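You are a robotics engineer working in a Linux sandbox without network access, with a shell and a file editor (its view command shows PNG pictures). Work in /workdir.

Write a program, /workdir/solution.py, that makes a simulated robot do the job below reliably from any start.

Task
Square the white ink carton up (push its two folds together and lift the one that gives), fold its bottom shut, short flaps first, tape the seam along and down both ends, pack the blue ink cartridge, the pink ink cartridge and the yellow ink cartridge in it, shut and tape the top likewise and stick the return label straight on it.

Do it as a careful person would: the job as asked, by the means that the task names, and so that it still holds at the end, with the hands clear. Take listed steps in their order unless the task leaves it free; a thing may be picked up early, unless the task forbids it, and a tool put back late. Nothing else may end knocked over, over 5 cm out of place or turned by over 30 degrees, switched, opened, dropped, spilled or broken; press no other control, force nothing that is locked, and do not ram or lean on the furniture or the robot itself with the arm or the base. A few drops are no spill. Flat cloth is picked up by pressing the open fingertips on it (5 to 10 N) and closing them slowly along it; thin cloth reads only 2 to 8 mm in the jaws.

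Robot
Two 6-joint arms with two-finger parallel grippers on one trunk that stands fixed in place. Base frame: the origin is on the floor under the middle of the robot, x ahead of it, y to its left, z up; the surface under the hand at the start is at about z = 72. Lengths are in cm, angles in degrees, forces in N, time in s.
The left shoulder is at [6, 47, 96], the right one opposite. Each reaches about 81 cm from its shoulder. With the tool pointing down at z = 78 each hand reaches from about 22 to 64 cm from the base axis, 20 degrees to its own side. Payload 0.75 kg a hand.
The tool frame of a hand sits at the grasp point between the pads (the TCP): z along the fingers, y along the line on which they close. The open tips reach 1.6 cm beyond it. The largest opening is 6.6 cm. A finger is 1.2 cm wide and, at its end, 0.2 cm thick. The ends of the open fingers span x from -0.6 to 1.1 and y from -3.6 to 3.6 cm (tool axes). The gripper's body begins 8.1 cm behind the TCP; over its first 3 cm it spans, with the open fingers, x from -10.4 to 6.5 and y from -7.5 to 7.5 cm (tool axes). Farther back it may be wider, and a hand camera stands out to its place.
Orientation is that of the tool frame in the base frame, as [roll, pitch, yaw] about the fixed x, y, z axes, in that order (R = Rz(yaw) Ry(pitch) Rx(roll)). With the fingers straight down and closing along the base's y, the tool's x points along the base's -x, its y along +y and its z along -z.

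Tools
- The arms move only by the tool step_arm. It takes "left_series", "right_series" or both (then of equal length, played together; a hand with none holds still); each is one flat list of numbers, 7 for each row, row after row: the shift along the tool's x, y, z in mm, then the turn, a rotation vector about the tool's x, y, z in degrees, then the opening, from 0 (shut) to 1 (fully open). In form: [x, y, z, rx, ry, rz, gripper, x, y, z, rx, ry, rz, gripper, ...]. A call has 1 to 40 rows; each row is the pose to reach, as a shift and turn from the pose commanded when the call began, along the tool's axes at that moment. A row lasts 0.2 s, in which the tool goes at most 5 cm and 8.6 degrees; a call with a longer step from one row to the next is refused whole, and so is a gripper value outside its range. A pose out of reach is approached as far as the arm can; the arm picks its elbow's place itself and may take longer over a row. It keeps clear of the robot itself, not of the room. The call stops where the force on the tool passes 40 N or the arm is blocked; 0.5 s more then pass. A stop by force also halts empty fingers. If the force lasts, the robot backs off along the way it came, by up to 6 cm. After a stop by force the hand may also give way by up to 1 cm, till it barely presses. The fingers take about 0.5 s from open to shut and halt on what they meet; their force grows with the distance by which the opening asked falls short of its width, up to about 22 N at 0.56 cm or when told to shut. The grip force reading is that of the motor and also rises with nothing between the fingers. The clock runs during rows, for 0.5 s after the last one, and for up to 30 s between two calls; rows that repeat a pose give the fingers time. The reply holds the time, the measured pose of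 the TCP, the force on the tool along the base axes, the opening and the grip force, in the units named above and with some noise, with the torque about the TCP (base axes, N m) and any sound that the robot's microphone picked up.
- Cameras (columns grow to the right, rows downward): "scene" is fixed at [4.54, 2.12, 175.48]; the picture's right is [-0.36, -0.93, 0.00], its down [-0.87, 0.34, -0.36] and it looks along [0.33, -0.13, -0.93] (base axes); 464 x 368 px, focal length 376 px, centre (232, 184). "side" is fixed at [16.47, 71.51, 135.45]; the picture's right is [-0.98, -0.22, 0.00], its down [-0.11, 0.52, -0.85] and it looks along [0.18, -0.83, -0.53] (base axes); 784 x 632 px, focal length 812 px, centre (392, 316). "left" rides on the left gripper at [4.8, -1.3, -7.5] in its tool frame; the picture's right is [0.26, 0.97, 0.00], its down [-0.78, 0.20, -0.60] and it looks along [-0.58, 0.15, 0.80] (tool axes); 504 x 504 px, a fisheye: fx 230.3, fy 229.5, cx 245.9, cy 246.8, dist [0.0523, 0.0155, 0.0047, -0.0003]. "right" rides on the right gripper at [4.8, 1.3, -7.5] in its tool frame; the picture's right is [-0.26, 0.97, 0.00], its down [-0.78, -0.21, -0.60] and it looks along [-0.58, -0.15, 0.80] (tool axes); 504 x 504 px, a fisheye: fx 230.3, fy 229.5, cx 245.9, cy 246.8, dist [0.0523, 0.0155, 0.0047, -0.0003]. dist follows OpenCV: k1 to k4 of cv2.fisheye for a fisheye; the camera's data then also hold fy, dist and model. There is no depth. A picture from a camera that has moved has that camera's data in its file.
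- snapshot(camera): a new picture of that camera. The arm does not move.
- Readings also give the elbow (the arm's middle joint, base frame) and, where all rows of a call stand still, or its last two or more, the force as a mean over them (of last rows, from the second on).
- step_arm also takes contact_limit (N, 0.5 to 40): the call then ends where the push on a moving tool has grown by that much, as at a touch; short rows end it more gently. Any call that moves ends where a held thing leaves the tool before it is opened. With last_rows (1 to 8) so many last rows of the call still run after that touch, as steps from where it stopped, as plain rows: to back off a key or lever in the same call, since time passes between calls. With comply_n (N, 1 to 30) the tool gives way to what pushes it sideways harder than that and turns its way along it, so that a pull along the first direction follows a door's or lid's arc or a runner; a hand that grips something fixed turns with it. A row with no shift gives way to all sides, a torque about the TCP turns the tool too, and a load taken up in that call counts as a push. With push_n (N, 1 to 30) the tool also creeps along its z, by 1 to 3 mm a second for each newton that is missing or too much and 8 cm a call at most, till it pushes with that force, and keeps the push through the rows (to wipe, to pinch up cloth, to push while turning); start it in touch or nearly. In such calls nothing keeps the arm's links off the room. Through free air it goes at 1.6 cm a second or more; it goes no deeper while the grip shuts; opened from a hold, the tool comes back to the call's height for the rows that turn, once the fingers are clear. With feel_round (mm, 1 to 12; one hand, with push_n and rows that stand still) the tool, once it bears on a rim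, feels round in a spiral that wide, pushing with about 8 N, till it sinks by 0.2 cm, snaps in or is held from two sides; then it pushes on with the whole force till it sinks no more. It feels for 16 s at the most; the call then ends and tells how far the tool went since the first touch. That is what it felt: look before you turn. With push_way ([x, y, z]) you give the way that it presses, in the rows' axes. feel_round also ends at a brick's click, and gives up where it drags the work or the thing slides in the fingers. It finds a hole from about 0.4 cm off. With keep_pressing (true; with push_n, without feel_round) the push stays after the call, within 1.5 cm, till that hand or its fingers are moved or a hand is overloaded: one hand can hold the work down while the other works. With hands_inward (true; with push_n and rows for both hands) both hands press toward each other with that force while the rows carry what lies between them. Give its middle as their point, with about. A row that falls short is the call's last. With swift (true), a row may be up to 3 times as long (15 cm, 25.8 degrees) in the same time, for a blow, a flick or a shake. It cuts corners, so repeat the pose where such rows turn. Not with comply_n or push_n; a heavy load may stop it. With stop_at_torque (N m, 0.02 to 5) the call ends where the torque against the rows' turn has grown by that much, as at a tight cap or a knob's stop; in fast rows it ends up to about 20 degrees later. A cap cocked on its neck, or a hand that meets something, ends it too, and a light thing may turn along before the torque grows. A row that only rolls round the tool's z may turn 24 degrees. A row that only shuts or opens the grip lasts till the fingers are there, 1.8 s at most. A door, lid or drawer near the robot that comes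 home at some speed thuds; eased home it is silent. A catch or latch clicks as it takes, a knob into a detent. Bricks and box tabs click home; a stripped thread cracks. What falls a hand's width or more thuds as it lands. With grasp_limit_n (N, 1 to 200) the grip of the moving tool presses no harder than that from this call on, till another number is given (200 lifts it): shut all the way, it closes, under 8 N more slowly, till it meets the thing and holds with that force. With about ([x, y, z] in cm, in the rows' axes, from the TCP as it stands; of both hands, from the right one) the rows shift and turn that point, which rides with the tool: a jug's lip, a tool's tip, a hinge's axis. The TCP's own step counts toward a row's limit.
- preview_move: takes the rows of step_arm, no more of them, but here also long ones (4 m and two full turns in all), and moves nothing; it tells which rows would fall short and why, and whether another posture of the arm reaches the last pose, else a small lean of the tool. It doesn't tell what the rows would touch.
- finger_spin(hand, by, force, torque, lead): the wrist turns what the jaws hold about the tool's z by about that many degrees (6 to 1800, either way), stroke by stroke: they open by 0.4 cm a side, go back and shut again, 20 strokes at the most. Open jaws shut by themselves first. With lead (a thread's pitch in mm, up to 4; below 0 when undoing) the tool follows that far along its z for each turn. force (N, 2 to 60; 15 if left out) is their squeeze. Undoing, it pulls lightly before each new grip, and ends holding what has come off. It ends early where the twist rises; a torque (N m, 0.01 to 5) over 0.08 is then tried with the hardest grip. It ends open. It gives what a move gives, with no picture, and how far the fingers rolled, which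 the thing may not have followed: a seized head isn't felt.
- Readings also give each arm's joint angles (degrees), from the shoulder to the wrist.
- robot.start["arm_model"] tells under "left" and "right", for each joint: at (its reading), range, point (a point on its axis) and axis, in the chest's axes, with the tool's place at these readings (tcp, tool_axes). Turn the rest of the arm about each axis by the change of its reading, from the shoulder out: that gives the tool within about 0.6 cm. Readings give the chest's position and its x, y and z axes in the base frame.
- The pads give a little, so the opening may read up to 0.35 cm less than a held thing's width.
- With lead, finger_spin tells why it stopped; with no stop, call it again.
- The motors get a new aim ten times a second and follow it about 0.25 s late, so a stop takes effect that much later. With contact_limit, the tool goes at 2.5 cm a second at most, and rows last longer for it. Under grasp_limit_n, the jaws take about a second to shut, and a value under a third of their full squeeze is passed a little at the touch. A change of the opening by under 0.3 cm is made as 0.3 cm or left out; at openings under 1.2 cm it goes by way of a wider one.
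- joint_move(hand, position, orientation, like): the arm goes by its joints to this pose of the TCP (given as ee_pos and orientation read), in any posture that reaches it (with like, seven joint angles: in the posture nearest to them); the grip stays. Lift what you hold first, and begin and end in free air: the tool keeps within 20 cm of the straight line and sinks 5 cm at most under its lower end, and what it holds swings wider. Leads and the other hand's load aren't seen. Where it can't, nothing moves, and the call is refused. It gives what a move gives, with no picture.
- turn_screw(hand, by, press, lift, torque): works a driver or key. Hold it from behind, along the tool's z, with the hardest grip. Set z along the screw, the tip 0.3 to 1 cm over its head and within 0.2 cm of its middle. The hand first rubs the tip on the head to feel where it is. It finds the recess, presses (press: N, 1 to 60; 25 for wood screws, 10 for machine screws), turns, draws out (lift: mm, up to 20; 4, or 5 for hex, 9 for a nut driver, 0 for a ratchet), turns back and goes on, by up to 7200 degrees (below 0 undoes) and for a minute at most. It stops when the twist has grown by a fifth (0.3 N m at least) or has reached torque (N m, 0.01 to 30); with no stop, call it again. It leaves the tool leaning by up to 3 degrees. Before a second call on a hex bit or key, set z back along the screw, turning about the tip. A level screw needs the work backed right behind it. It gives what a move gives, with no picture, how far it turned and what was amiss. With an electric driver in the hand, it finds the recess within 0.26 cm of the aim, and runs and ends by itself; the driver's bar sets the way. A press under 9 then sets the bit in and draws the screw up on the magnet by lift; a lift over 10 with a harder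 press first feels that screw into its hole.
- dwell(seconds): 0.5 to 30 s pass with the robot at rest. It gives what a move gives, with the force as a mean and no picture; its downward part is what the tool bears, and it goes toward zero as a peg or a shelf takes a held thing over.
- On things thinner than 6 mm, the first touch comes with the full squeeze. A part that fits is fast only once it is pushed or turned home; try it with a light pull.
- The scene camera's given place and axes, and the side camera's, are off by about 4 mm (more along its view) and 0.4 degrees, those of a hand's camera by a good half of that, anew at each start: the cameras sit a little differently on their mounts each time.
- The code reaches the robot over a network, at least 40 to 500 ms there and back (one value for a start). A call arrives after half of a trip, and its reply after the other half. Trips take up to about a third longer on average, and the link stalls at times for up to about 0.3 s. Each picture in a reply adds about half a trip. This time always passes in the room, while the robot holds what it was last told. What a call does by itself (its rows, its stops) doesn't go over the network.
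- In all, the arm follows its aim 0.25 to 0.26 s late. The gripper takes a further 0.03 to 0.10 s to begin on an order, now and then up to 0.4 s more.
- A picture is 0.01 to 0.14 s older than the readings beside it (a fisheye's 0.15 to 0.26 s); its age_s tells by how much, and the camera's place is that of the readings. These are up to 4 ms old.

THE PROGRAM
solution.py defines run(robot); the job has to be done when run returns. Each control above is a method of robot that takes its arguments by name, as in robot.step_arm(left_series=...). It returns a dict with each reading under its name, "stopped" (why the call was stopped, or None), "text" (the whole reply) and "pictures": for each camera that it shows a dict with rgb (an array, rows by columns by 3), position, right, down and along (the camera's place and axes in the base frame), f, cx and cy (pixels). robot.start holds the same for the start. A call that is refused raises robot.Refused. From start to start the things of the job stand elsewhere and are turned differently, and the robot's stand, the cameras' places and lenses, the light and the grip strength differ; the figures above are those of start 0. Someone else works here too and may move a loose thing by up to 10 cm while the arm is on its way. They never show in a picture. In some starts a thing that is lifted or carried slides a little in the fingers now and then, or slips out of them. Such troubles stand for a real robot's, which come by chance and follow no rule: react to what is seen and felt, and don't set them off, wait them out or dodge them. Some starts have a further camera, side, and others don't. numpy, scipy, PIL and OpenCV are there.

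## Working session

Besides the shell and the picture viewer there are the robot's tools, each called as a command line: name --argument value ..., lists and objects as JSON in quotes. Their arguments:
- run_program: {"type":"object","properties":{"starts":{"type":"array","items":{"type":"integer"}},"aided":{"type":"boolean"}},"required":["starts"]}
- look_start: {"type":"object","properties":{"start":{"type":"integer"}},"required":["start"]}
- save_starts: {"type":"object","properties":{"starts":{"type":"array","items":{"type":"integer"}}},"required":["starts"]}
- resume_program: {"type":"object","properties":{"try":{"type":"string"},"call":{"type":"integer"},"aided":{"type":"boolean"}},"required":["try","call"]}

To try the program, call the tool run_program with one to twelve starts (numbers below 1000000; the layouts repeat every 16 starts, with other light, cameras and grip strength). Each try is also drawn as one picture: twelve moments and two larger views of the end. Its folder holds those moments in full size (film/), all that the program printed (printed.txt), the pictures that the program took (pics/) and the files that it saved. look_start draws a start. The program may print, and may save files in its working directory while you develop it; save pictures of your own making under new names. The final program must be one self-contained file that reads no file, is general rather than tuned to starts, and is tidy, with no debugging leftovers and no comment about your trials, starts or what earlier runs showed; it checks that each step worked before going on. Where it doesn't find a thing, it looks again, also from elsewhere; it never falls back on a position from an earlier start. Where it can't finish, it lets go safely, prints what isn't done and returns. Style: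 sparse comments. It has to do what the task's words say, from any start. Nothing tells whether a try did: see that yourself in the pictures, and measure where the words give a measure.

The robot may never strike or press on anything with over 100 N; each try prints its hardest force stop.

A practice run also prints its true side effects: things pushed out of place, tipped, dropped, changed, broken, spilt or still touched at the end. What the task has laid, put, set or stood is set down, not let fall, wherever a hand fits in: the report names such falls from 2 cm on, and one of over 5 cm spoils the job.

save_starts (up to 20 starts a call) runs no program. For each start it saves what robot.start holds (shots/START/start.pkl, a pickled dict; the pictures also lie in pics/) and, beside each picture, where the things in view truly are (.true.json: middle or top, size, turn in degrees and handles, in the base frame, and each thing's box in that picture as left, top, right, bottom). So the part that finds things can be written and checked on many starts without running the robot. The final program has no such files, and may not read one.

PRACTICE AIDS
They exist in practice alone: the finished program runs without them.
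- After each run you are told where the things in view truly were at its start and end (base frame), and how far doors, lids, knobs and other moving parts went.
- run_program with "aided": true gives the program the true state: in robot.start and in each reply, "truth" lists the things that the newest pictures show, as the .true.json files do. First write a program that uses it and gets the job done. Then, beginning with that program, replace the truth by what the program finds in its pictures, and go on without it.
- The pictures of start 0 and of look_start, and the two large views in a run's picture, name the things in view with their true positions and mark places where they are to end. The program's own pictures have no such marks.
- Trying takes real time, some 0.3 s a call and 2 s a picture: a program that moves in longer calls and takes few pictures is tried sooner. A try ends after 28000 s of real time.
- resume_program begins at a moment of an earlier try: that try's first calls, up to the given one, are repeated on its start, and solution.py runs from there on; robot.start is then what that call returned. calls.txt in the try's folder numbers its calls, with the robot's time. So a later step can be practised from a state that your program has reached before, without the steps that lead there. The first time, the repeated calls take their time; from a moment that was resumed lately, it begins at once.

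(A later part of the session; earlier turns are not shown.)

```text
truly, at the start (base frame, cm): white ink carton middle [37.8, 0.0, 72.2], turned -90.0 degrees; blue ink cartridge middle [24.3, -34.0, 74.6], turned 3.0 degrees; white ink carton inside top [33.3, 0.0, 79.8], turned -90.0 degrees; pink ink cartridge middle [31.0, -34.0, 74.6], turned -2.0 degrees; yellow ink cartridge middle [37.7, -34.0, 74.6], turned 2.0 degrees; return label middle [45.3, 25.5, 79.5], turned -90.0 degrees; blue tape gun middle [41.2, -47.3, 74.9], turned -2.0 degrees; white ink carton left wall middle [37.8, 3.5, 72.8], turned to 2.0 degrees (shut 90.0, open 0.0); white ink carton left bottom flap middle [29.3, 3.5, 72.8], turned to 0.0 degrees (shut 90.0, open 0.0); white ink carton front bottom flap middle [28.9, 0.0, 72.2], turned to 0.0 degrees (shut 90.0, open 0.0); white ink carton right wall middle [37.8, -18.5, 72.4], turned to 2.0 degrees (shut 90.0, open 0.0); white ink carton left top flap middle [46.3, 3.5, 72.8], turned to 0.0 degrees (shut 90.0, open 0.0); white ink carton right bottom flap middle [29.3, -18.5, 72.4], turned to -0.0 degrees (shut 90.0, open 0.0); white ink carton front top flap middle [46.7, 0.0, 72.2], turned to 0.0 degrees (shut 90.0, open 0.0); white ink carton back wall middle [37.8, -15.0, 73.1], turned to 178.0 degrees (shut 90.0, open 0.0); white ink carton back bottom flap middle [28.9, -15.0, 73.1], turned to 0.0 degrees (shut 90.0, open 0.0)
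truly, at the end (base frame, cm): white ink carton middle [45.5, -1.2, 77.2], turned -50.0 degrees; blue ink cartridge middle [44.7, -11.5, 75.3], turned 123.0 degrees; white ink carton inside top [39.7, -6.2, 72.8], turned -50.0 degrees; pink ink cartridge middle [41.6, -6.9, 75.0], turned -51.0 degrees; yellow ink cartridge middle [37.0, -2.4, 75.3], turned -50.0 degrees; return label middle [45.3, 25.5, 79.5], turned -90.0 degrees; white ink carton left wall middle [32.6, 2.1, 77.2], turned to 87.4 degrees (shut 90.0, open 0.0); white ink carton right wall middle [47.1, -14.9, 77.2], turned to 87.4 degrees (shut 90.0, open 0.0); white ink carton left top flap middle [35.1, -0.6, 83.1], turned to 72.2 degrees (shut 90.0, open 0.0); white ink carton right top flap middle [44.9, -12.5, 83.9], turned to 59.5 degrees (shut 90.0, open 0.0); white ink carton left bottom flap middle [35.2, -0.7, 72.6], turned to 89.7 degrees (shut 90.0, open 0.0); white ink carton back wall middle [34.2, -11.6, 77.3], turned to 92.6 degrees (shut 90.0, open 0.0); white ink carton back top flap middle [32.5, -13.1, 85.4], turned to -35.4 degrees (shut 90.0, open 0.0); white ink carton right bottom flap middle [44.5, -12.1, 72.6], turned to 89.7 degrees (shut 90.0, open 0.0); white ink carton front top flap middle [46.5, -0.4, 85.9], turned to -19.6 degrees (shut 90.0, open 0.0); white ink carton front bottom flap middle [42.6, -3.7, 72.2], turned to 89.9 degrees (shut 90.0, open 0.0)
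truly, parts that move: white ink carton left wall turns from 90 (shut) to 0 (open) degrees: 2 at the start, 2 to 134.6 on the way, 87.4 at the end; white ink carton left bottom flap turns from 90 (shut) to 0 (open) degrees: 0 at the start, -0.2 to 160.3 on the way, 89.7 at the end; white ink carton front bottom flap turns from 90 (shut) to 0 (open) degrees: 0 at the start, -2.1 to 90.5 on the way, 89.9 at the end; white ink carton right wall turns from 90 (shut) to 0 (open) degrees: 2 at the start, 2 to 134.6 on the way, 87.4 at the end; white ink carton left top flap turns from 90 (shut) to 0 (open) degrees: 0 at the start, -84.4 to 120.7 on the way, 72.2 at the end; white ink carton right bottom flap turns from 90 (shut) to 0 (open) degrees: -0 at the start, -0.5 to 151.9 on the way, 89.7 at the end; white ink carton front top flap turns from 90 (shut) to 0 (open) degrees: 0 at the start, -70.1 to 1.4 on the way, -19.6 at the end; white ink carton back wall turns from 90 (shut) to 0 (open) degrees: 178 at the start, 45.4 to 178 on the way, 92.6 at the end

start 26: the program ran to its end; ended at 497 s after 203 calls; force stops 0; side effects: none; picture: runs/086_start26/film.png
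truly, at the start (base frame, cm): white ink carton middle [40.2, 8.8, 72.2], turned -84.0 degrees; blue ink cartridge middle [33.6, -36.6, 74.6], turned 2.0 degrees; white ink carton inside top [35.8, 8.3, 79.8], turned -84.0 degrees; pink ink cartridge middle [57.6, -37.4, 74.6], turned -176.0 degrees; yellow ink cartridge middle [42.9, -32.7, 74.6], turned -174.0 degrees; return label middle [57.2, 30.0, 79.5], turned -119.0 degrees; white ink carton left bottom flap middle [31.4, 11.3, 72.8], turned to 0.0 degrees (shut 90.0, open 0.0); white ink carton front bottom flap middle [31.4, 7.8, 72.2], turned to 0.0 degrees (shut 90.0, open 0.0); white ink carton left wall middle [39.8, 12.3, 72.8], turned to 2.0 degrees (shut 90.0, open 0.0); white ink carton left top flap middle [48.3, 13.2, 72.8], turned to 0.0 degrees (shut 90.0, open 0.0); white ink carton back bottom flap middle [33.0, -7.1, 73.1], turned to 0.0 degrees (shut 90.0, open 0.0); white ink carton front top flap middle [49.0, 9.8, 72.2], turned to 0.0 degrees (shut 90.0, open 0.0); white ink carton back wall middle [41.9, -6.1, 73.1], turned to 178.0 degrees (shut 90.0, open 0.0); white ink carton right bottom flap middle [33.8, -10.6, 72.4], turned to -0.0 degrees (shut 90.0, open 0.0); white ink carton back top flap middle [50.7, -5.1, 73.1], turned to 0.0 degrees (shut 90.0, open 0.0); label feeder middle [59.5, 28.7, 75.7], turned -119.0 degrees
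truly, at the end (base frame, cm): white ink carton middle [36.9, -10.5, 84.6], turned -51.0 degrees; blue ink cartridge middle [33.6, -36.6, 74.6], turned 2.0 degrees; white ink carton inside top [42.9, -5.7, 89.1], turned -51.0 degrees; pink ink cartridge middle [57.6, -37.4, 74.6], turned -176.0 degrees; yellow ink cartridge middle [42.9, -32.7, 74.6], turned -174.0 degrees; return label middle [57.2, 30.0, 79.5], turned -119.0 degrees; white ink carton front bottom flap middle [38.3, -9.4, 93.1], turned to 28.0 degrees (shut 90.0, open 0.0); white ink carton left bottom flap middle [38.3, -0.3, 88.9], turned to 95.5 degrees (shut 90.0, open 0.0); white ink carton back bottom flap middle [46.9, -3.3, 91.9], turned to 53.2 degrees (shut 90.0, open 0.0); white ink carton right bottom flap middle [47.8, -11.6, 89.1], turned to 92.3 degrees (shut 90.0, open 0.0); white ink carton left wall middle [36.0, 2.8, 84.6], turned to 87.4 degrees (shut 90.0, open 0.0); white ink carton right wall middle [50.1, -14.6, 84.6], turned to 87.4 degrees (shut 90.0, open 0.0); white ink carton back wall middle [49.2, -1.4, 84.6], turned to 92.6 degrees (shut 90.0, open 0.0); white ink carton front top flap middle [36.8, -10.6, 75.8], turned to -0.7 degrees (shut 90.0, open 0.0); white ink carton left top flap middle [36.0, 2.7, 76.1], turned to 1.3 degrees (shut 90.0, open 0.0); white ink carton right top flap middle [50.1, -14.7, 76.1], turned to -0.8 degrees (shut 90.0, open 0.0)
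truly, parts that move: white ink carton left bottom flap turns from 90 (shut) to 0 (open) degrees: 0 at the start, -0.7 to 159.7 on the way, 95.5 at the end; white ink carton front bottom flap turns from 90 (shut) to 0 (open) degrees: 0 at the start, -2.2 to 51.2 on the way, 28 at the end; white ink carton left wall turns from 90 (shut) to 0 (open) degrees: 2 at the start, 2 to 133.9 on the way, 87.4 at the end; white ink carton left top flap turns from 90 (shut) to 0 (open) degrees: 0 at the start, 0 to 1.3 on the way, 1.3 at the end; white ink carton back bottom flap turns from 90 (shut) to 0 (open) degrees: 0 at the start, -1.9 to 90.4 on the way, 53.2 at the end; white ink carton front top flap turns from 90 (shut) to 0 (open) degrees: 0 at the start, -2.5 to 1.4 on the way, -0.7 at the end; white ink carton back wall turns from 90 (shut) to 0 (open) degrees: 178 at the start, 46.1 to 178 on the way, 92.6 at the end; white ink carton right bottom flap turns from 90 (shut) to 0 (open) degrees: -0 at the start, -0.3 to 154.1 on the way, 92.3 at the end
```

```bash
cd /workdir; for s in 24 27 30 31 19 23 25 17 0 20 21 26; do echo "== $s: $(grep -E '^(Again|FAILED|ck after|TOPPLE)' runs/086_start$s/out.txt | sed -E 's/ck after ([0-9]) ([0-9]+) t ([0-9]+) real ([0-9]+)/[\1@\2]/; s/Again: //' | tr '\n' ' ' | cut -c1-600)"; done
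```

```text
== 24: [0@28] [1@90] [2@173] the tape does not run. [3@344] [4@368] [5@456] [6@495] [7@632] [8@684] 
== 27: [0@28] [1@100] [2@186] the tape does not run. [3@359] [4@383] [5@471] [6@510] the tape does not run. [7@671] [8@723] 
== 30: [0@32] an arm did not get where it should. an arm did not get where it should. an arm did not get where it should. an arm did not get where it should. an arm did not get where it should. an arm did not get where it should. an arm did not get where it should. FAILED it does not work out 
== 31: [0@28] [1@100] [2@185] [3@299] [4@323] the blue cartridge has moved. [5@415] [6@454] [7@568] [8@620] 
== 19: [0@33] [1@99] [2@182] [3@308] [4@332] [5@424] [6@463] [7@561] [8@613] 
== 23: [0@28] [1@100] [2@183] the tape does not run. [3@400] [4@425] the yellow cartridge is not in the hand. [5@523] [6@573] [7@672] [8@724] 
== 25: [0@28] [1@102] [2@188] the tape does not run. FAILED it does not work out 
== 17: [0@28] [1@100] the carton has moved. FAILED it does not work out 
== 0: [0@28] the carton has moved. [1@124] [2@209] [3@314] [4@338] [5@425] [6@464] the tape does not run. [7@643] [8@695] 
== 20: [0@28] [1@100] FAILED it does not work out 
== 21: [0@28] [1@100] [2@183] the tape does not run. [3@372] [4@400] the pink cartridge is not in the hand. [5@503] the carton has moved. FAILED it does not work out 
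== 26: [0@28] [1@100] the carton has moved. FAILED it does not work out 
```

```bash
cd /workdir; sed -n 1,330p dev/job.py
```

```text
def on_flap(hinge, angle, radius, off=0.35, along=0.):
    return apply(hinge, rot(Y, -angle) @ [off, along, radius])


def both(function):
    return {hand: function(hand) for hand in HANDS}


def series(stages):
    return both(lambda hand: [stage[hand] for stage in stages])


def lagging(rig, hands, limit):
    return any(np.linalg.norm(rig.arms[hand].lag) > limit for hand in hands)


def clear_way(rig, flat):
    """Frames through which the flat carton can slide to where the hands can open it."""
    rim, finger = apply(inverse(flat.frame), box_points(flat.box(), 2)), box_points(span([-5, -32, 3], [-0.5, -26, 5]), 2)
    lack = lambda frame, points, room: max(0, room - min(clearance(apply(frame, points), box) for box in rig.boxes('carton')))
    frames = lambda x, y, yaw, first: [flat.frame, shifted(flat.frame, first * Y), placed(x, y, TABLE, yaw)]

    def dislike(x, y, yaw, first):
        A, B, C = frames(x, y, yaw, first)
        crowded = 3 * max(lack(blend(B, C, s), rim, 1.5) for s in np.linspace(0.15, 1, 6)) + lack(C, rim, 2.5) + lack(C, finger, 1)
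        return crowded + (3 * abs(x - CLEAR[0]) + abs(y - CLEAR[1]) / 2 + abs(yaw - CLEAR[2]) / 3 + abs(first) / 2) / 4

    return frames(*min(itertools.product((48, 48.5, 49, 49.5), range(0, 11), range(-9, 7, 3), (0, 2, -2)), key=lambda place: dislike(*place)))


def draw(rig, flat, way):
    """Slides the flat carton with a hand pressing on either end."""

    def path(hand, y, height):
        def pressing(*orientation):
            tool = lambda frame, z: frame @ tip_pose([-1, y, height + z], toward(*orientation))
            return {hand: [tool(way[0], 9), *[tool(frame, 0) for frame in way], tool(way[-1], 9)]}

        return pressing(*choose(rig, itertools.product(range(0, 360, 20), (5, 14), (0, 180)), pressing, rig.room('carton'), 0.5)[0])[hand]

    paths = {'left': path('left', 8, 0.8), 'right': path('right', -22.5, 1.1)}
    to = lambda *numbers: both(lambda hand: [paths[hand][k] for k in numbers])
    approach(rig, flat, 0.5, **paths)
    rig.go(**to(1), speed=1.2, hold=0)
    rig.go(**to(1), push=both(lambda hand: -5 * Z), hold=1)
    rig.go(**to(2, 3), speed=0.8, turn=2, hold=2)
    trace(rig, 'drawn')
    rig.go(**to(3), push=both(lambda hand: 0 * Z), hold=0)
    rig.go(**to(4), hold=0)
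    rig.things['carton'] = Flat(*way[-1][:2, 3], heading(way[-1][:3, 0]))


def squeeze(rig, flat):
    """Pins the lower layer by its flap's jutting edge, pushes the right fold toward the left one and lifts it with a finger's pad."""
    level, shove, inward = (0.72, 0.5, 0.95)[rig.count['squeezes'] % 3], 0.7, flat.frame[:3, 1]

    def lifter(lean, roll):
        places = [(2, 1.3, 12, 20), (2, 1.3, 2, 20), (2, 1.3, 0, 20), (2, -0.1, 0, 20), (10, -0.2, 0, 22), (24, -0.3, 0, 25), (45, -0.3, -0.4, 28),
                  (70, 0, -0.9, 28), (95, 0, -1.2, 28), (40, 3, 8, 25)]
        return {'right': [flat.frame @ tip_pose(flat.rise(skew) + [shove - 3.5, -11.1 - out, up - 0.65], rot(Y, -lean) @ toward(90, tilt, roll),
                                                TIP - 3.3 * sin(roll) * Y) for skew, out, up, tilt in places]}

    def pin(*orientation):
        places = [(-1, 10), (-1, 2.5), (-1, level), (shove, level), (shove + 0.4, 0.45), (-1, 10)]
        return {'left': [flat.frame @ tip_pose([x - LENGTH, -0.5, z], toward(*orientation)) for x, z in places]}

    option, cost = choose(rig, itertools.product((0, 10, 20), (90, -90)), lifter, rig.room('carton'), 1, dislike=lambda lean, roll: lean / 50)
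    right = lifter(*option)['right']
    boxes = [*rig.room('carton'), span([shove - LENGTH, -12, 0], [LENGTH, 13, 16], flat.frame), *hand_boxes(right[3]), *hand_boxes(right[8])]
    option, more = choose(rig, itertools.product(range(-20, 11, 5), (44, 45, 46, 47), (90, -90)), pin, boxes, spared=3, margin=1,
                          dislike=lambda azimuth, tilt, roll: abs(azimuth) / 50)
    left = pin(*option)['left']
    if max(cost, more) > 1.6 and max(np.divide(gap(flat.frame, (way := clear_way(rig, flat))[-1]), [1, 4])) > 1:
        return draw(rig, flat, way)
    rig.swing(left=left, right=right, grip={'left': 0, 'right': 1})
    confirm(rig, flat)
    rig.count['squeezes'] += 1
    rig.go(left=left[1], right=right[1], speed=1.5)
    rig.learn(*HANDS)
    rig.go(left=left[2:4], speed=0.5, hold=0)
    rig.go(left=left[4], speed=0.1, push={'left': -10 * Z}, hold=1)
    trace(rig, 'pinned', 'side scene left')
    rig.go(right=[right[2], blend(right[2], right[3], 0.7)], speed=0.5, hold=1)
    rig.press(rig.right, rig.right.at, inward, 1.5, 6)
    right = [shifted(T, np.clip(inward @ (rig.right.at - right[3])[:3, 3], -0.5, 1.2) * inward) for T in right]
    trace(rig, 'touch')
    rig.go(right=right[4:6], speed=0.5, hold=0)
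    trace(rig, 'a24', 'side scene')
    rig.go(right=right[6:9], push={'right': inward}, speed=0.8, hold=8)
    trace(rig, 'a95', 'side scene')
    rig.go(right=[right[7], right[6], right[9]], push={'right': 0 * Z}, speed=1.2, hold=0)
    rig.go(left=left[5], push={'left': 0 * Z}, speed=1.5, hold=0)
    rig.things['carton'] = flat.at([*flat.numbers[:3], 38])


def stand(rig, flat):
    """Tips the half open carton over its far end by its upper flap, lifts it and stands it on that end."""
    depth, edge = 3, flat.frame @ pose(LENGTH * X)
    pinch = flat.rise() * [0, 0.5, 1] + [depth - 2 * LENGTH, 0, -0.15]
    tipped = lambda pitch: apply(edge, rot(Y, pitch) @ pinch)

    def stages(slant, dip, roll, turn):
        tool = lambda p, pitch, frame=edge: tip_pose(p, frame[:3, :3] @ rot(Y, pitch) @ toward(slant, 90, roll))
        end = placed(SPOT[0], -6, TABLE + 2 * LENGTH - depth, turn)
        outside, down = tipped(0) - (depth + 0.5) * edge[:3, 0], apply(end, [5.3, 0, 0.3])
        return {'right': [tool(outside + 9 * Z, dip), tool(outside + 0.5 * Z, dip), tool(tipped(0), dip), tool(tipped(0.6 * dip), dip), tool(tipped(dip + 2), dip),
                          tool(tipped(dip) * [1, 1, 0] - 2 * X + (down[2] + 1) * Z, dip + 12),
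                          tool((tipped(dip) + down) / 2 * [1, 1, 0] - X + (down[2] + 5) * Z, 62, blend(edge, end, 0.5)),
                          tool(down + 4 * Z, 90, end), tool(down, 90, end), tool(down + 6 * Z, 90, end)]}

    option, _ = choose(rig, itertools.product(range(0, 36, 5), (18, 22, 26, 30), (90, -90), range(-20, 21, 10)), stages, rig.room('carton'), 0.9,
                       dislike=lambda slant, dip, roll, turn: (slant / 40)**4 + dip / 50 + abs(turn) / 50)
    path = stages(*option)['right']
    approach(rig, flat, 0.9, right=path)
    rig.go(right=path[1:3], speed=1, hold=1)
    trace(rig, 'astride', 'side scene')
    rig.go(right=path[3], speed=0.6, grip={'right': 0.3}, ease=True, hold=0)
    rig.go(right=path[4], speed=0.6, grip={'right': 0}, ease=True)
    trace(rig, 'pinched', 'side scene')
    rig.go(right=path[5:8], speed=1.5, turn=4)
    rig.learn('right')
    trace(rig, 'hang', 'side scene')
    rig.go(right=path[8], speed=0.5, hold=1)
    trace(rig, 'down')
    rig.jaws(right=0.4)
    rig.go(right=path[9], hold=0)
    rig.things['carton'] = Carton('down', SPOT[0], -6, 90 + option[3], 45)


def half_corner(diagonal, skew):
    return (skew if diagonal > 0 else 180 - skew) / 2


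def corner_opening(diagonal, skew, reach=3.3):
    return reach * sin(half_corner(diagonal, skew)) / 3.3


def corner_grips(frame, diagonal, skew, depth, tilt, slant=0, roll=0, back=0., reach=3.3):
    """Both hands with their open jaws astride opposite upright edges, so far below the frame; the tips bear within reach of them."""
    half = half_corner(diagonal, skew)
    edge = placed(*HALF[0] * X + diagonal * HALF[1] * rot(Z, skew) @ X - depth * Z, diagonal * half)
    point = [CARD / 2 / sin(half) - reach * cos(half) * cos(slant), reach * sin(half)**2 / cos(half) * sin(slant), 0]
    grip = edge @ tip_pose(point + (back + 0.55 * cos(tilt)) * rot(Z, slant) @ X, toward(180 + slant, tilt, roll))
    return both(lambda hand: frame @ FACING[hand] @ grip)


def diagonal_heading(diagonal, skew=90):
    return heading(HALF[0] * X + diagonal * HALF[1] * rot(Z, skew) @ X)


def overbend(rig, carton):
    """Pushes two upright edges toward each other, past square, so that the walls spring back to square. A sharp edge jams if taken deep."""
    diagonal = 1 if carton.skew < 100 else -1
    reach = lambda skew: np.interp(half_corner(diagonal, skew), [27, 47, 62], [1.4, 1.9, 3.3])
    angle = 55 if diagonal < 0 else 138 + 4 * (carton.skew > 70)
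    skews = [*np.linspace(carton.skew, angle, 5), (angle + 90) / 2, 90 - 4 * diagonal]
    line = placed(*carton.frame[:3, 3], carton.yaw + diagonal_heading(diagonal, carton.skew))
    end = placed(*SPOT + [-1, 1], line[2, 3], np.clip(heading(line[:3, 0]) % 360, 68, 116))

    def stages(tilt, slant):
        def grips(skew, part, back=0):
            frame = blend(line, end, min(1, part / 4)) @ pose(R=rot(Z, -diagonal_heading(diagonal, skew)))
            return corner_grips(frame, diagonal, skew, 4.5, tilt, slant, back=back, reach=reach(skew))

        return series([grips(carton.skew, 0, 6), *map(grips, skews, range(7)), grips(skews[-1], 7, 5)])

    option, cost = choose(rig, itertools.product((45, 55, 65, 75), range(-30, 31, 10)), stages, rig.room('carton'), 0.8,
                          dislike=lambda tilt, slant: abs(slant) / 20 + (tilt < 50))
    if cost > 6:
        return carry(rig, carton, [*SPOT, 95 - diagonal_heading(diagonal, carton.skew)])
    path = stages(*option)
    opening = lambda skew, more=0.: both(lambda hand: min(1, corner_opening(diagonal, skew, reach(skew)) + more))
    approach(rig, carton, opening(carton.skew, 0.4)['left'], **path)
    rig.go(**both(lambda hand: path[hand][1]), speed=1, hold=1)
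    rig.learn(*HANDS)
    rig.jaws(**opening(carton.skew, 0.03), wait=1)
    trace(rig, 'astride')
    for k, skew in enumerate(skews[1:], 2):
        went = rig.go(**both(lambda hand: path[hand][k]), grip=opening(skew), ease=True, speed=0.6, turn=3, hold=18 * (k == 5))
        trace(rig, 'skew%d' % skew, '')
        if not went or lagging(rig, HANDS, 3.5):
            break
    rig.jaws(left=1, right=1, wait=1)
    rig.go(**both(lambda hand: path[hand][-1]), hold=0)
    rig.things['carton'] = carton.at([*end[:2, 3], heading(end[:3, 0]) - diagonal_heading(diagonal), 90])


def squared(carton):
    return 78 < carton.skew < 103


def square_up(rig):
    carton = find(rig, rig.things['carton'], Flat(*SPOT, 0, 35))
    if isinstance(carton, Carton):
        return squared(carton) or overbend(rig, carton)
    return stand(rig, carton) if carton.skew > 24 else squeeze(rig, carton)


def flip(rig, carton):
    """Turns the carton over about a diagonal, clamped between both hands."""
    depth, line = 4.75, carton.yaw + diagonal_heading(-1, carton.skew)
    start = carton.frame @ pose(-depth * Z)

    def frames(x, y, sense, way):
        turned = lambda part, z: pose([x, y, z], rot(rot(Z, way) @ X, 180 * sense * part) @ rot(Z, way - line) @ start[:3, :3])
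        return [turned(0, start[2, 3]), *[turned(part, np.interp(part, [0, 0.6, 1], [90.5, 91.5, 80])) for part in np.linspace(0, 1, 9)], turned(1, 77.3)]

    def stages(tilt, *place):
        tilts = [tilt, *(90 + (tilt - 90) * np.cos(np.linspace(0, math.pi, 9))), 180 - tilt]
        grips = lambda frame, tilt, back=0: corner_grips(frame, -1, carton.skew, 0, tilt, roll=180, back=back)
        way = frames(*place)
        return series([grips(start, tilt, 6), grips(start, tilt), *map(grips, way, tilts), grips(way[-1], tilts[-1], 4)])

    option, _ = choose(rig, itertools.product((55, 62, 70), (40, 43), (-7, -4, -1), (1, -1), (80, 90, 100)), stages, rig.room('carton'), 0.7,
                       dislike=lambda tilt, x, y, sense, way: (70 - tilt) / 30 + abs(y + 4) / 20 + (100 - way) / 100)
    path = stages(*option)
    part = lambda first, last: both(lambda hand: path[hand][first:last])
    clamp = lambda way, force: {'left': -force * rot(Z, way) @ X, 'right': force * rot(Z, way) @ X}
    approach(rig, carton, 0.7, **path)
    rig.go(**part(1, 2), speed=1, hold=0)
    rig.go(**part(1, 2), push=clamp(line, 10), hold=1)
    rig.go(**part(2, 3), push=clamp(option[-1], 11), speed=1.2, turn=3, hold=1)
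    trace(rig, 'clamped')
    rig.go(**part(3, 4), speed=1, hold=1)
    trace(rig, 'up', 'side scene')
    rig.go(**part(4, 12), speed=1.5, turn=5, hold=1)
    trace(rig, 'over', 'side scene')
    rig.go(**part(12, 13), speed=0.6, hold=1)
    trace(rig, 'down')
    rig.go(**part(12, 13), push=clamp(0, 0), hold=1)
    rig.go(**part(13, 14), speed=1.5, hold=0)
    end = frames(*option[1:])[-1]
    rig.things['carton'] = Carton('up', *end[:2, 3], heading(end[:3, 0]), 180 - carton.skew)


def turn_over(rig):
    carton = find(rig, rig.things['carton'])
    unturned = Carton('down', *carton.numbers[:4], 90, 90, 90, 90)
    if carton.way == 'up' and taped(unturned, carton.view):
        carton = find(rig, unturned)
    return carton.way == 'up' or flip(rig, carton)


def astray(carton, place=WORKING, slack=1.):
    return np.linalg.norm(carton.middle - place[:2]) > 2 * slack or abs(carton.yaw - place[2]) > 6 * slack


def carry(rig, carton, place):
    """Lifts the open carton by a long flap and sets it down at a place; sliding would skew it."""

    def plan(hand):
        def stages(side, along, lean, roll, turn):
            pinch = inverse(carton.frame) @ carton.hinge(HANDS[side], 'long') @ tip_pose([0, along, FLAP - 3], toward(90, lean, roll))
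            tool = lambda s, z: placed(*carton.middle + s * (place[:2] - carton.middle), carton.frame[2, 3] + z, carton.yaw + s * turn) @ pinch
            return {hand: [tool(0, 6), tool(0, 0), *[tool(s, 2) for s in np.linspace(0, 1, 6)], tool(1, 0), tool(1, 5)]}

        turns = wrap(place[2] - carton.yaw, 180) * np.array([1, 0.5])
        option, cost = choose(rig, itertools.product((0, 1), (0, -3, 3), range(-24, 25, 8), (0, 180), [*turns, turns[0] - 180 * np.sign(turns[0])]), stages,
                              rig.room('carton'), 0.7, dislike=lambda side, along, lean, roll, turn: abs(along) / 10 + abs(lean) / 80 + 2 * (turn == turns[1] != 0))
        return cost, hand, stages(*option)[hand], option[-1]

    _, hand, path, turn = min(map(plan, HANDS))
    approach(rig, carton, 0.7, **{hand: path})
    rig.go(**{hand: path[1]}, speed=1.2, hold=1)
    rig.jaws(**{hand: 0})
    rig.go(**{hand: path[2:-2]}, speed=1.2, turn=4, hold=1)
    trace(rig, 'carried', '')
    rig.go(**{hand: path[-2]}, speed=0.5, hold=1)
    rig.jaws(**{hand: 0.4})
    rig.go(**{hand: path[-1]}, hold=0)
    rig.things['carton'] = carton.at([*place[:2], carton.yaw + turn])


def steer(rig, carton, place=WORKING):
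    """Turns and slides the carton toward a place by its edges."""
    turn = place[2] - carton.yaw

    def stages(diagonal, part, tilt, slant):
        end = carton.at([*place[:2], carton.yaw + part * turn]).frame
        grips = lambda frame, back=0: corner_grips(frame, diagonal, carton.skew, 2.5, tilt, slant, back=back)
        return series([grips(carton.frame, 4), *[grips(blend(carton.frame, end, s)) for s in np.linspace(0, 1, 4)], grips(end, 4)])

    tilts = (60, 70) if min(carton.bent.values()) < -20 else (40, 50, 60)
    option, _ = choose(rig, itertools.product((1, -1), np.linspace(0, 1, 21), tilts, (0, -20, 20)), stages, rig.room('carton'), 0.7,
                       dislike=lambda diagonal, part, tilt, slant: abs(turn) * (1 - part) / 5 + abs(slant) / 80)
    path = stages(*option)
    approach(rig, carton, corner_opening(option[0], carton.skew), **path)
    rig.go(**both(lambda hand: path[hand][1]), speed=1, hold=1)
    rig.go(**both(lambda hand: path[hand][2:-1]), speed=1.2, turn=3, hold=1)
    trace(rig, 'steered', '')
    rig.go(**both(lambda hand: path[hand][-1]), grip=both(lambda hand: 1), hold=1)
    rig.things['carton'] = carton.at([*place[:2], carton.yaw + option[1] * turn])


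def fingertip(rig, hand, points, boxes, allowed, spared=2.4):
    """Poses that lead shut fingertips along some points."""
    shifts = np.array([pose(point) for point in points])

    def along(*orientation):
        return {hand: shifts @ tip_pose([0, 0, 0], toward(*orientation))}

    option, _ = choose(rig, [o for o in ORIENTATIONS if allowed(toward(*o)[:, 2])], along, boxes, spared=spared,
                       dislike=lambda azimuth, tilt, roll: tilt / 200)
    return list(along(*option)[hand])


def splay(rig, carton, kind):
    """Bends a pair of flaps outward to make room for the hand."""
    angle = {'long': 75, 'short': 90}[kind]

    def path(hand):
        points = [on_flap(carton.hinge(hand, kind), a, 6, -0.4) for a in np.linspace(35, -angle, 5)]
        boxes = [*rig.room('carton'), carton.beyond(hand, kind), carton.box(flaps=False), *carton.flaps(OTHER[kind])]
        return fingertip(rig, hand, [points[0] + 5 * Z, *points, points[-1] + 4 * Z, points[-1] + 10 * Z], boxes, lambda z: z[2] < -0.85)

    paths = both(path)
    approach(rig, carton, 0, **paths)
    rig.go(**both(lambda hand: paths[hand][1:-2]), speed=1.2)
    rig.wait(6)
    rig.go(**both(lambda hand: paths[hand][-2:]), speed=1.5)
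    carton.bend(**{kind: -0.5 * angle})
    trace(rig, 'splayed')


def pinch(rig, carton, kind, hands):
    """Holds the empty carton by upright flaps, lest it slide; held at both ends it is square."""

    def path(hand):
```

```bash
cd /workdir; sed -n 330,560p dev/job.py
```

```text
    def path(hand):
        def stages(along, lean, roll):
            return {hand: [carton.hinge(hand, kind) @ tip_pose([0, along, FLAP + z], toward(90, lean, roll)) for z in (2.5, -3)]}

        option, _ = choose(rig, itertools.product((0, -2, 2), range(-32, 33, 8), (0, 180)), stages,
                           [*rig.room('carton'), *carton.flaps(OTHER[kind]), carton.beyond(hand, kind)], 0.8,
                           dislike=lambda along, lean, roll: abs(along) / 10 + abs(lean) / 80)
        return stages(*option)[hand]

    paths = {hand: path(hand) for hand in hands}
    approach(rig, carton, 0.8, **paths)
    rig.go(**{hand: paths[hand][1] for hand in hands}, speed=1.2, hold=1)
    rig.jaws(**{hand: 0 for hand in hands})
    trace(rig, 'pinched')


def let_go(rig, hand):
    rig.jaws(**{hand: 0.5}, wait=2)
    rig.go(**{hand: shifted(rig.arms[hand].goal, 5 * Z)}, hold=0)


def fold(rig, carton, kind, hands, angle):
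    """Pushes flaps over with the fingertips, which stay on them."""

    def path(hand):
        hinge, start = carton.hinge(hand, kind), min(0, carton.bent[hand, kind])
        along = (3.2 if hand == 'left' else -3.2) * (len(hands) - 1)
        arc = zip(np.linspace(start - 10, angle, 6), np.linspace(6, 5 + 0.6 * (kind == 'long'), 6))
        points = [on_flap(hinge, a, r, along=along) for a, r in ((start - 30, 11), (start - 25, 8), *arc)]
        boxes = [*rig.room('carton'), *([carton.box(flaps=False)] if kind == 'long' else carton.walls() + carton.flaps('long'))]
        boxes += [carton.beyond(hand, kind)] if len(hands) > 1 else hand_boxes(rig.arms[OTHER[hand]].goal)
        return fingertip(rig, hand, points, boxes, lambda z: z @ hinge[:3, 0] < (0.47 if start < -20 else 0.2) * z[2])

    paths = {hand: path(hand) for hand in hands}
    rig.swing(**paths, grip={hand: 0 for hand in hands})
    rig.learn(*hands)
    if len(hands) > 1:
        confirm(rig, carton)
    rig.go(**{hand: paths[hand][1:5] for hand in hands}, speed=1.2, hold=0)
    trace(rig, 'half', '')
    rig.go(**{hand: paths[hand][5:] for hand in hands}, speed=1.2)
    trace(rig, 'folded', 'side scene')
    carton.bent.update({(hand, kind): 50 for hand in hands})
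    if kind == 'long' and lagging(rig, hands, 3.5):
        carton.bend(short=55, long=15)
        raise Again('a long flap is caught on a short one')


def withdraw(rig, carton, kind, hands):
    """Lets folded flaps come up gently."""
    path = lambda hand: [tip_pose(on_flap(carton.hinge(hand, kind), a, r), rig.arms[hand].goal[:3, :3]) for a, r in ((60, 6), (35, 7.5), (20, 11))]
    rig.go(**{hand: path(hand) for hand in hands}, push={hand: 0 * Z for hand in hands}, speed=1.5, hold=0)


def crease(rig, carton, hand):
    """Pinches a folded short flap against its wall, so that it stays down; gives the hand's way out, and to the wall's outside."""
    hinge = carton.hinge(hand, 'short')

    def stages(azimuth, tilt, along):
        places = ((1.7, 9, 10), (1.7, -2.7, 0), (0.5, -2.7, 0), (2.2, -0.6, 0), (2.2, 2.5, 0), (1.5, 9.5, 10), (-1.3, 2.5, 0), (-1.3, -2, 0))
        return {hand: [hinge @ tip_pose([-inside, along, z], toward(azimuth, tilt + more)) for inside, z, more in places]}

    options = itertools.product([side + turn for side in (90, -90) for turn in (-20, -10, 0, 10, 20)], (0, 8, 16), (-2, -1, 0, 1, 2))
    option, _ = choose(rig, options, stages, [*rig.room('carton'), *carton.flaps('long'), *hand_boxes(rig.arms[OTHER[hand]].goal)], 1,
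                       dislike=lambda azimuth, tilt, along: abs(abs(azimuth) - 90) / 100 + abs(along) / 20)
    above, astride, shut, loose, free, clear, *behind = stages(*option)[hand]
    withdraw(rig, carton, 'short', [hand])
    rig.swing(**{hand: [above, astride, shut]}, grip={hand: 1})
    rig.learn(hand)
    rig.go(**{hand: astride}, speed=1.2, push={hand: -4 * Z}, hold=1)
    trace(rig, 'astride', '')
    if lagging(rig, [hand], 1.9):
        raise Again('a finger has met the rim')
    rig.go(**{hand: shut}, speed=0.3, grip={hand: 0.26}, ease=True)
    trace(rig, 'creased', 'side scene')
    rig.wait(5)
    rig.go(**{hand: loose}, speed=0.5, grip={hand: 1}, ease=True, push={hand: 0 * Z}, hold=1)
    carton.bent[hand, 'short'] = 95
    return [free, clear], [free, *behind]


def shut_short(rig, carton):
    """Folds and creases the bottom's short flaps in turn, while the other hand backs the carton."""
    upright = [hand for hand in HANDS if carton.bent[hand, 'short'] < 20]
    pinch(rig, carton, 'short' if upright else 'long', upright or ['right'])
    if 'left' in upright:
        let_go(rig, 'left')
    fold(rig, carton, 'short', ['left'], 102)
    away, behind = crease(rig, carton, 'left')
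    rig.go(left=behind[0], hold=0)
    rig.go(left=behind[1], grip={'left': 0}, hold=1)
    rig.go(left=behind[2], speed=1.2, hold=0)
    trace(rig, 'backed', 'scene')
    let_go(rig, 'right')
    fold(rig, carton, 'short', ['right'], 102)
    rig.go(right=crease(rig, carton, 'right')[0], left=[behind[1], away[1]], hold=0)
    trace(rig, 'sprung')


def shut(rig, carton):
    """Folds the long flaps. The cartridges bar creasing the top's right short flap, so it is held down till a long one traps it."""
    if carton.way == 'up':
        fold(rig, carton, 'short', HANDS, 104)
        rig.go(left=crease(rig, carton, 'left')[0], hold=0)
        rig.save('creased')
    else:
        pinch(rig, carton, 'long', ['right'])
    fold(rig, carton, 'long', ['left'], 92)
    rig.go(left=rig.left.goal, push={'left': -15 * Z}, hold=1)
    trace(rig, 'pressed')
    if carton.way == 'down':
        rig.jaws(right=0.5, wait=2)
    rig.go(right=shifted(rig.right.goal, (99 - rig.right.tip[2]).clip(0, 10) * Z), hold=0)
    fold(rig, carton, 'long', ['right'], 95)
    rig.wait(6)
    withdraw(rig, carton, 'long', HANDS)
    carton.bend(short=88, long=52)
    trace(rig, 'shut', 'side scene')


def close(rig):
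    carton = find(rig, rig.things['carton'])
    if min(carton.bent.values()) > 35:
        return True
    creased = min(carton.bent[hand, 'short'] for hand in HANDS) > 80
    if carton.way == 'down' and max(carton.bent.values()) < 20 and not squared(carton):
        return overbend(rig, carton)
    if astray(carton, FOLDING, 1.3):
        return (carry if carton.way == 'down' else steer)(rig, carton, FOLDING)
    rig.things['carton'] = carton = carton.at([*carton.numbers[:3], 90])
    return shut(rig, carton) if creased or carton.way == 'up' else shut_short(rig, carton)


def release(rig, opening):
    arm = rig.right
    rig.held, arm.load, arm.cargo, arm.point = None, 0, NOTHING, TIP
    rig.jaws(right=opening, options={'grasp_limit_n': 200})


def check_hold(rig, width):
    if abs(rig.right.opening - width) > 0.9:
        lost = rig.held
        rig.count['slips', lost] += 1
        release(rig, 0.8)
        raise Again(f'the {lost} is not in the hand')


def put_back(rig):
    """Lays what the right hand holds where it belongs."""
    rig.swing(right=rig.way_back)
    rig.go(right=rig.way_back[1:-1], speed=1)
    release(rig, 0.8)
    rig.go(right=rig.way_back[-1], speed=2, hold=1)


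def pack(rig, carton, cartridge, edge):
    """Sets a cartridge across the carton, beside what is there up to an edge."""
    arm, (half, _, height) = rig.right, cartridge.half
    slot, width = edge + 1 + half, 2 * half - 0.1
    place = carton.frame @ pose([slot, 0, (0.35 if abs(slot) + half < 3.7 else 0.8) + height - RIM['up']])

    def stages(side, tilt, lean, shift, turned):
        grip = tip_pose([0, shift, 0.6], toward(side, tilt))
        pick, put = cartridge.frame @ pose(R=rot(Y, lean)) @ grip, place @ pose(R=rot(Z, turned)) @ pose(sin(side) * tilt / 20 * Y) @ grip
        return {'right': [shifted(pick, 9 * Z), pick, shifted(put, 17 * Z), put]}

    options = itertools.product((90, -90), range(-28, 29, 7), (0, -8, 8, -16, 16) if half < 2 else (0,), (0, -1.5, 1.5), (0, 180))
    opening = min(1, width / 6.6 + 0.35)
    option, _ = choose(rig, options, stages, rig.room('carton', cartridge.name, *packed(rig)) + carton.cover(), opening - 0.15, spared=0, margin=2,
                       dislike=lambda side, tilt, lean, shift, turned: (tilt / 40)**2 + abs(lean) / 16 + abs(shift) / 5)
    over, pick, above, put = path = stages(*option)['right']
    approach(rig, cartridge, opening, 'right', right=path)
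    rig.go(right=pick, speed=1.2)
    rig.jaws(right=0, options={'grasp_limit_n': 14})
    rig.held, rig.way_back, arm.cargo = cartridge.name, [over, pick, over], apply(inverse(pick), box_points(cartridge.box(), 3))
    trace(rig, 'gripped')
    check_hold(rig, width)
    rig.go(right=over, speed=1.5)
    check_hold(rig, width)
    approach(rig, carton, 0, right=[above, put])
    rig.go(right=shifted(put, 7 * Z), speed=2)
    rig.learn('right')
    check_hold(rig, width)
    rig.go(right=put, speed=1)
    trace(rig, 'put', 'scene side')
    if arm.lag[2] < -1.2:
        raise Again('the cartridge does not go down')
    rig.things[rig.held] = cartridge.at([*place[:2, 3], carton.yaw])
    release(rig, width / 6.6 + 0.12)
    rig.go(right=above, speed=2)


def packed(rig):
    inside = lambda thing: (np.abs(apply(inverse(rig.things['carton'].frame), thing.frame[:3, 3])[:2]) < HALF).all()
    return [name for name in CARTRIDGES if inside(rig.things[name])]


def fill(rig):
    carton = find(rig, rig.things['carton'])
    left_out = [rig.things[name] for name in CARTRIDGES if name not in packed(rig)]
    upright = [kind for kind in ('long', 'short') if max(carton.bent[hand, kind] for hand in HANDS) > -20]
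    if not left_out:
        return all([rig.things.pop(name) for name in CARTRIDGES])
    if astray(carton, PACKING, 1 if len(upright) == 2 else 2.5):
        return steer(rig, carton, PACKING)
    if upright:
        return splay(rig, carton, upright[0])
    cartridge = min(left_out, key=lambda thing: (thing.half[0], thing.numbers[0]))
    edge = sum(2 * rig.things[name].half[0] + 1 for name in packed(rig)) - 8.5
    return pack(rig, carton, cartridge if cartridge.view is carton.view else find(rig, cartridge), edge)


GUN_GRIP = pose([-19, 3.3, -0.9], np.diag([1., -1, -1]))
GUN_BODY = span([-16.3, -1.2, -2.9], [1.2, 11.3, 2.9])


def gun_path(rig, gun):
    """From lying to hanging: the head stays down while the handle, rising, tips in the jaws."""

    def stages(yaw, back):
        grip = gun.frame @ GUN_GRIP @ pose(R=rot(Z, yaw))
        rise = lambda angle: shifted(grip, 19 * sin(angle) * Z + (19 - back) * (1 - cos(angle)) * gun.frame[:3, 0])
        inward = unit((SHOULDER['right'] - grip[:3, 3]) * [1, 1, 0])
        return {'right': [grip @ pose(-10 * Z), *map(rise, (0, 23, 46)), shifted(rise(46), 9 * Z + back / 3 * inward)]}

    option, _ = choose(rig, itertools.product(range(-10, 11, 2), (0, 10, 20)), stages, rig.room('gun'), 0.7,
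                       dislike=lambda yaw, back: abs(yaw) / 10 + back / 100)
    return stages(*option)['right']


def take_gun(rig, gun):
```

```bash
cd /workdir; sed -n 560,800p dev/job.py
```

```text
def take_gun(rig, gun):
    arm, path = rig.right, gun_path(rig, gun)
    approach(rig, gun, 0.8, 'right', right=path)
    rig.go(right=path[1], speed=1.2)
    rig.jaws(right=0, options={'grasp_limit_n': 16})
    rig.held, rig.way_back = 'gun', gun_path(rig, rig.home)[::-1]
    check_hold(rig, 2.2)
    arm.load, arm.load_at = 2.5, TIP
    rig.go(right=path[2:4], speed=1.2, hold=1)
    rig.jaws(right=0, wait=1, options={'grasp_limit_n': 200})
    arm.load, arm.load_at = 5, np.array([5, -1.5, 4])
    rig.go(right=path[4], speed=1.2)


class Seam:
    """Leads the gun's roller: x along the seam from the right end, z above the shut flaps."""

    def __init__(self, rig, frame):
        self.rig, self.frame, self.torn = rig, frame, False
        self.look(46, 34, 20)

    def look(self, *droops):
        arm = self.rig.right
        check_hold(self.rig, 2.2)
        self.hold, self.droop = see_held_gun(self.rig, *droops)
        arm.point, arm.load_at, arm.cargo = self.hold[:3, 3], apply(self.hold, [-12, 5, 0]), apply(self.hold, box_points(GUN_BODY, 3))
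        self.at, goal = (apply(inverse(self.frame) @ tool, arm.point) for tool in (arm.at, arm.goal))
        self.lag = goal - self.at

    def pose(self, place, lean):
        return self.frame @ pose(place, rot(Y, lean) @ np.column_stack([-Z, -X, Y])) @ inverse(self.hold)

    def hover(self, x, z, lean, via=()):
        """Goes through the air, with a look after the places on the way."""
        for way in [via][:len(via)] + 3 * [[(x, z, lean)]]:
            lead = self.lag.clip(-1, 1)
            self.rig.go(right=[self.pose(lead + [x, 0, z], lean) for x, z, lean in way], push={'right': 0 * Z}, speed=0.8, hold=2)
            self.look(self.droop)
            seam_report(self, way[-1], 0 * Z)
            if np.linalg.norm((self.at - [x, 0, z]) * [1, 1, 0.7]) < 0.5:
                break

    def roll(self, x, z, lean, way, force, wait=0):
        """Goes one step, pressing one way, with the gun as it now sits in the jaws; tells whether tape was heard to run."""
        goal = np.where(way, self.at, [x, self.at[1] - np.clip(self.at[1], -0.8, 0.8), z])
        self.rig.press(self.rig.right, self.pose(goal, lean), self.frame[:3, :3] @ way, force, wait)
        self.look(self.droop)
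        seam_report(self, (x, z, lean), force * way)
        return self.rig.heard('rip') > 0

    def lay(self, places, way, force, round_edge=False):
        """Lands at the first place and rolls through the others; where no tape is heard to run, it goes back and presses harder."""
        places, heard = np.array(places), 0
        for more in (0, 0.7, 1.5, 2.5):
            self.rig.heard('rip')
            for step, k in enumerate(range(heard + 1, len(places))):
                if self.roll(*places[k], way, force + more, wait=0 if step else 16):
                    heard = k
                self.torn |= bool(self.rig.heard('snap') and way[0] <= 0 and self.at[2] > -4.5)
                if np.abs(places[k] - places[heard])[:2].max() > 3.2 or round_edge and not heard:
                    break
            else:
                return
            self.hover(*places[heard] - 0.7 * way[[0, 2, 1]])
        raise Again('the tape does not run')


def tape(rig, carton, gun):
    """The left hand holds the flaps down, first astride the seam and then beside it, while the right one runs the gun."""
    top, end = shifted(carton.frame, 0.52 * Z), HALF[0] + CARD / 2 + ROLLER
    astride = lambda z: top @ tip_pose([5, 0, z], toward(180, 40))
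    beside = lambda z: top @ tip_pose([4, -5.6, z], toward(123, 40, -90))
    along = [(x, ROLLER, np.interp(x, [-7, 10], [5, 28])) for x in (-10.2, -9.2, -6.8, -4, -1.2, 1.6, 4.4, 7.2, 10)]
    near, far = [(-end, z, -28) for z in (-5.7, -4.2, -3, -1.2)], [(end, z, 61) for z in (-1, -1.6, -4.2, -6.2)]
    approach(rig, carton, 1, left=[astride(9), astride(0)])
    rig.go(left=astride(0.2), speed=1, hold=1)
    rig.go(left=astride(0.2), push={'left': -14 * Z}, hold=1)
    trace(rig, 'held', 'side scene')
    take_gun(rig, gun)
    rig.save('gun')
    seam = Seam(rig, top)
    rig.swing(right=[seam.pose([x, 0, z], lean) for x, z, lean in ((-end - 2.5, 5, -15), near[0], along[4], far[-1])], speed=2.5)
    rig.learn('right')
    rig.heard('snap')
    seam.look(seam.droop)
    seam.hover(-end - 0.7, *near[0][1:])
    seam.lay(near, X, 2.8)
    seam.frame = top @ pose(np.clip(seam.at[0] + end, -0.8, 0.8) * X)
    trace(rig, 'leg', 'side scene')
    seam.hover(along[0][0], 2.1, 5, via=[(-end - 0.7, -1, -28), (-end - 0.4, 2.2, -15)])
    seam.lay(along[:4], -Z, 4, round_edge=True)
    carton.bend(short=90, long=90)
    rig.go(left=astride(4), push={'left': 0 * Z}, hold=0)
    rig.go(left=[beside(3), beside(0.2)], grip={'left': 0}, ease=True, speed=1.5, hold=1)
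    rig.go(left=beside(0.2), push={'left': -14 * Z}, hold=1)
    rig.save('beside')
    seam.lay(along[3:], -Z, 4)
    seam.hover(end + 0.7, *far[0][1:], via=[(10.4, 2.2, 34), (end + 0.7, 1.2, 61)])
    seam.lay(far, -X, 3.3, round_edge=True)
    trace(rig, 'leg', 'side scene')
    for lean in (50, 42, 34, 26):
        seam.roll(*seam.at[::2], lean, -X, 2.8)
        if rig.heard('snap'):
            break
    rig.go(right=[seam.pose([end + 3, 0, -4.5], 44), seam.pose([end + 3.5, 0, 6], 40)], push={'right': 0 * Z}, speed=1.5, hold=1)
    rig.go(left=beside(9), push={'left': 0 * Z}, hold=1)
    trace(rig, 'taped', 'side scene')
    rig.count['strips', carton.way] += not seam.torn
    put_back(rig)
    rig.things['gun'] = rig.home


def bare(carton, view, length, ys):
    """How much of a stretch of the shut carton's seam shows no tape."""
    places = apply(carton.frame, np.dstack(np.meshgrid(np.arange(-length, length + 1), ys, 0.52)))
    return view.camera.sample(places, view.pale).mean()


def taped(carton, view):
    return bare(carton, view, 10, [-0.8, 0.8]) < 0.2


def seal(rig):
    carton = find(rig, rig.things['carton'])
    print('  bare', bare(carton, carton.view, 10, [-0.8, 0.8]))  #D
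    if rig.count['strips', carton.way] and taped(carton, carton.view):
        return True
    gun = rig.things['gun']
    return steer(rig, carton) if astray(carton) else tape(rig, carton, gun if gun.view is carton.view else find(rig, gun))


HANGING = 10.3


def stick(rig, carton, label):
    """Peels the label off by its free end, lands the other end first and lays it down from there."""
    place = carton.frame @ placed(0, -2.8, 0.52, 180)

    def picking(roll, dip):
        pinch = label.frame @ tip_pose([1.1 - LABEL[0], 0, 0], toward(0, 90 - dip, roll))
        raised = shifted(pinch, label.frame[:3, :3] @ [-3, 0, 9])
        return {'left': [shifted(pinch, -4 * label.frame[:3, 0]), pinch, pinch @ pose(-2 * Z), raised, shifted(raised, 7 * Z),
                         laying(roll, 38, 7), laying(roll, 7)]}

    def laying(roll, angle, above=0.):
        return place @ tip_pose([LABEL[0] - HANGING * cos(angle), 0, HANGING * sin(angle) + above], toward(0, 65, roll))

    (roll, dip), _ = choose(rig, itertools.product((90, -90), (15, 20, 25, 30, 35)), picking, rig.room('label', 'carton'), 0.4,
                            dislike=lambda roll, dip: abs(dip - 22) / 50)
    path = picking(roll, dip)['left']
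    approach(rig, label, 0.45, left=path)
    rig.go(left=path[1], speed=1, hold=1)
    rig.jaws(left=0)
    trace(rig, 'pinched', 'side scene')
    rig.go(left=path[2:5], speed=1, hold=0)
    rig.go(left=path[5], speed=2, hold=0)
    rig.go(left=laying(roll, 38, 2), speed=1)
    rig.learn('left')
    trace(rig, 'over', 'side scene')
    rig.go(left=[laying(roll, 38, -0.6), *[laying(roll, angle) for angle in (28, 20, 12)]], speed=0.5, hold=1)
    trace(rig, 'laid', 'side scene')

    def pressing(tilt, turn):
        return {'right': [place @ tip_pose([x, 0, z], toward(180, tilt, turn)) for x, z in ((5, 6), (5, 0), (-5, 0))]}

    option, _ = choose(rig, itertools.product((10, 20, 30, 40), (0, 180)), pressing, rig.room('carton'), 0.6)
    over = lambda x, z: place @ tip_pose([x, 0, z], toward(180, *option))

    def dab(x):
        rig.go(right=[over(x, 1.2), over(x, 0)], push={'right': 0 * Z}, speed=0.8, hold=0)
        rig.go(right=over(x, 0), push={'right': -6 * Z}, hold=1)

    rig.swing(right=pressing(*option)['right'], grip={'right': 0.65})
    rig.learn('right')
    for x in (5, 3.5, 2, 0.5):
        dab(x)
        if x > 1:
            rig.go(right=over(x, 1.2), push={'right': 0 * Z}, hold=0)
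    rig.go(left=laying(roll, 7), speed=0.6, hold=0)
    rig.jaws(left=0.25)
    rig.go(left=shifted(laying(roll, 7), place[:3, :3] @ [-3, 0, 0.8]), speed=0.5, hold=0)
    rig.go(left=shifted(laying(roll, 7), place[:3, :3] @ [-10, 0, 7]), speed=1.5, hold=0)
    trace(rig, 'let go', 'side scene')
    for x in (0.5, -1, -2.4, -3.8, -5.1):
        if x < 0:
            dab(x)
        rig.go(right=over(x, 1.2), push={'right': 0 * Z}, hold=0)
    rig.go(right=over(-5, 9), hold=0)
    trace(rig, 'labelled', 'side scene')


def label_it(rig):
    carton, label = find(rig, rig.things['carton']), rig.things['label']
    print('  bare', bare(carton, carton.view, 4, [-1, 0]))  #D
    if bare(carton, carton.view, 4, [-1, 0]) > 0.7 and label.view is not carton.view:
        return True
    return steer(rig, carton) if astray(carton, slack=2) else stick(rig, carton, label if label.view is carton.view else find(rig, label))


def recover(rig):
    """Puts back what is in the hand, eases off and rises."""
    if rig.held:
        rise = np.clip(100 - apply(rig.right.at, rig.right.point)[2], 0, 14)
        rig.go(right=rig.right.aim, push={'right': 0 * Z}, hold=0)
        rig.go(right=shifted(rig.right.goal, rise * Z), speed=1.5)
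        put_back(rig)
    rig.go(**both(lambda hand: rig.arms[hand].aim), push=both(lambda hand: 0 * Z), grip=both(lambda hand: max(rig.arms[hand].grip, 0.3)))
    rig.go(**both(lambda hand: shifted(rig.arms[hand].goal, np.clip(100 - rig.arms[hand].tip[2], 0, 6) * Z)), hold=0)


def persist(rig, step, rounds):
    """Each round of a step begins with a look, and either finds the step done or takes it further."""
    for _ in range(rounds):
        try:
            if step(rig):
                return
        except Again as why:
            print(f'Again: {why}.')
            with contextlib.suppress(Again):
                recover(rig)
        rig.save('round')
    raise Failed('it does not work out')


STEPS = [('find the things', survey, 1), ('square the carton up', square_up, 14), ('fold its bottom shut', close, 9), ('tape its bottom', seal, 7),
         ('turn it over', turn_over, 5), ('pack the cartridges', fill, 16), ('fold its top shut', close, 7), ('tape its top', seal, 7),
         ('stick the label on', label_it, 6)]


def run(robot):
    rig, left_to_do = Rig(robot), list(STEPS)
    try:
        while left_to_do:
            persist(rig, *left_to_do[0][1:])
            left_to_do.pop(0)
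    except (Failed, robot.Refused) as why:
        print(f'Stopped, since {why}. Not done: ' + '; '.join(name for name, _, _ in left_to_do) + '.')
        with contextlib.suppress(Again, robot.Refused):
            recover(rig)
            rig.swing(**PARKED)
```

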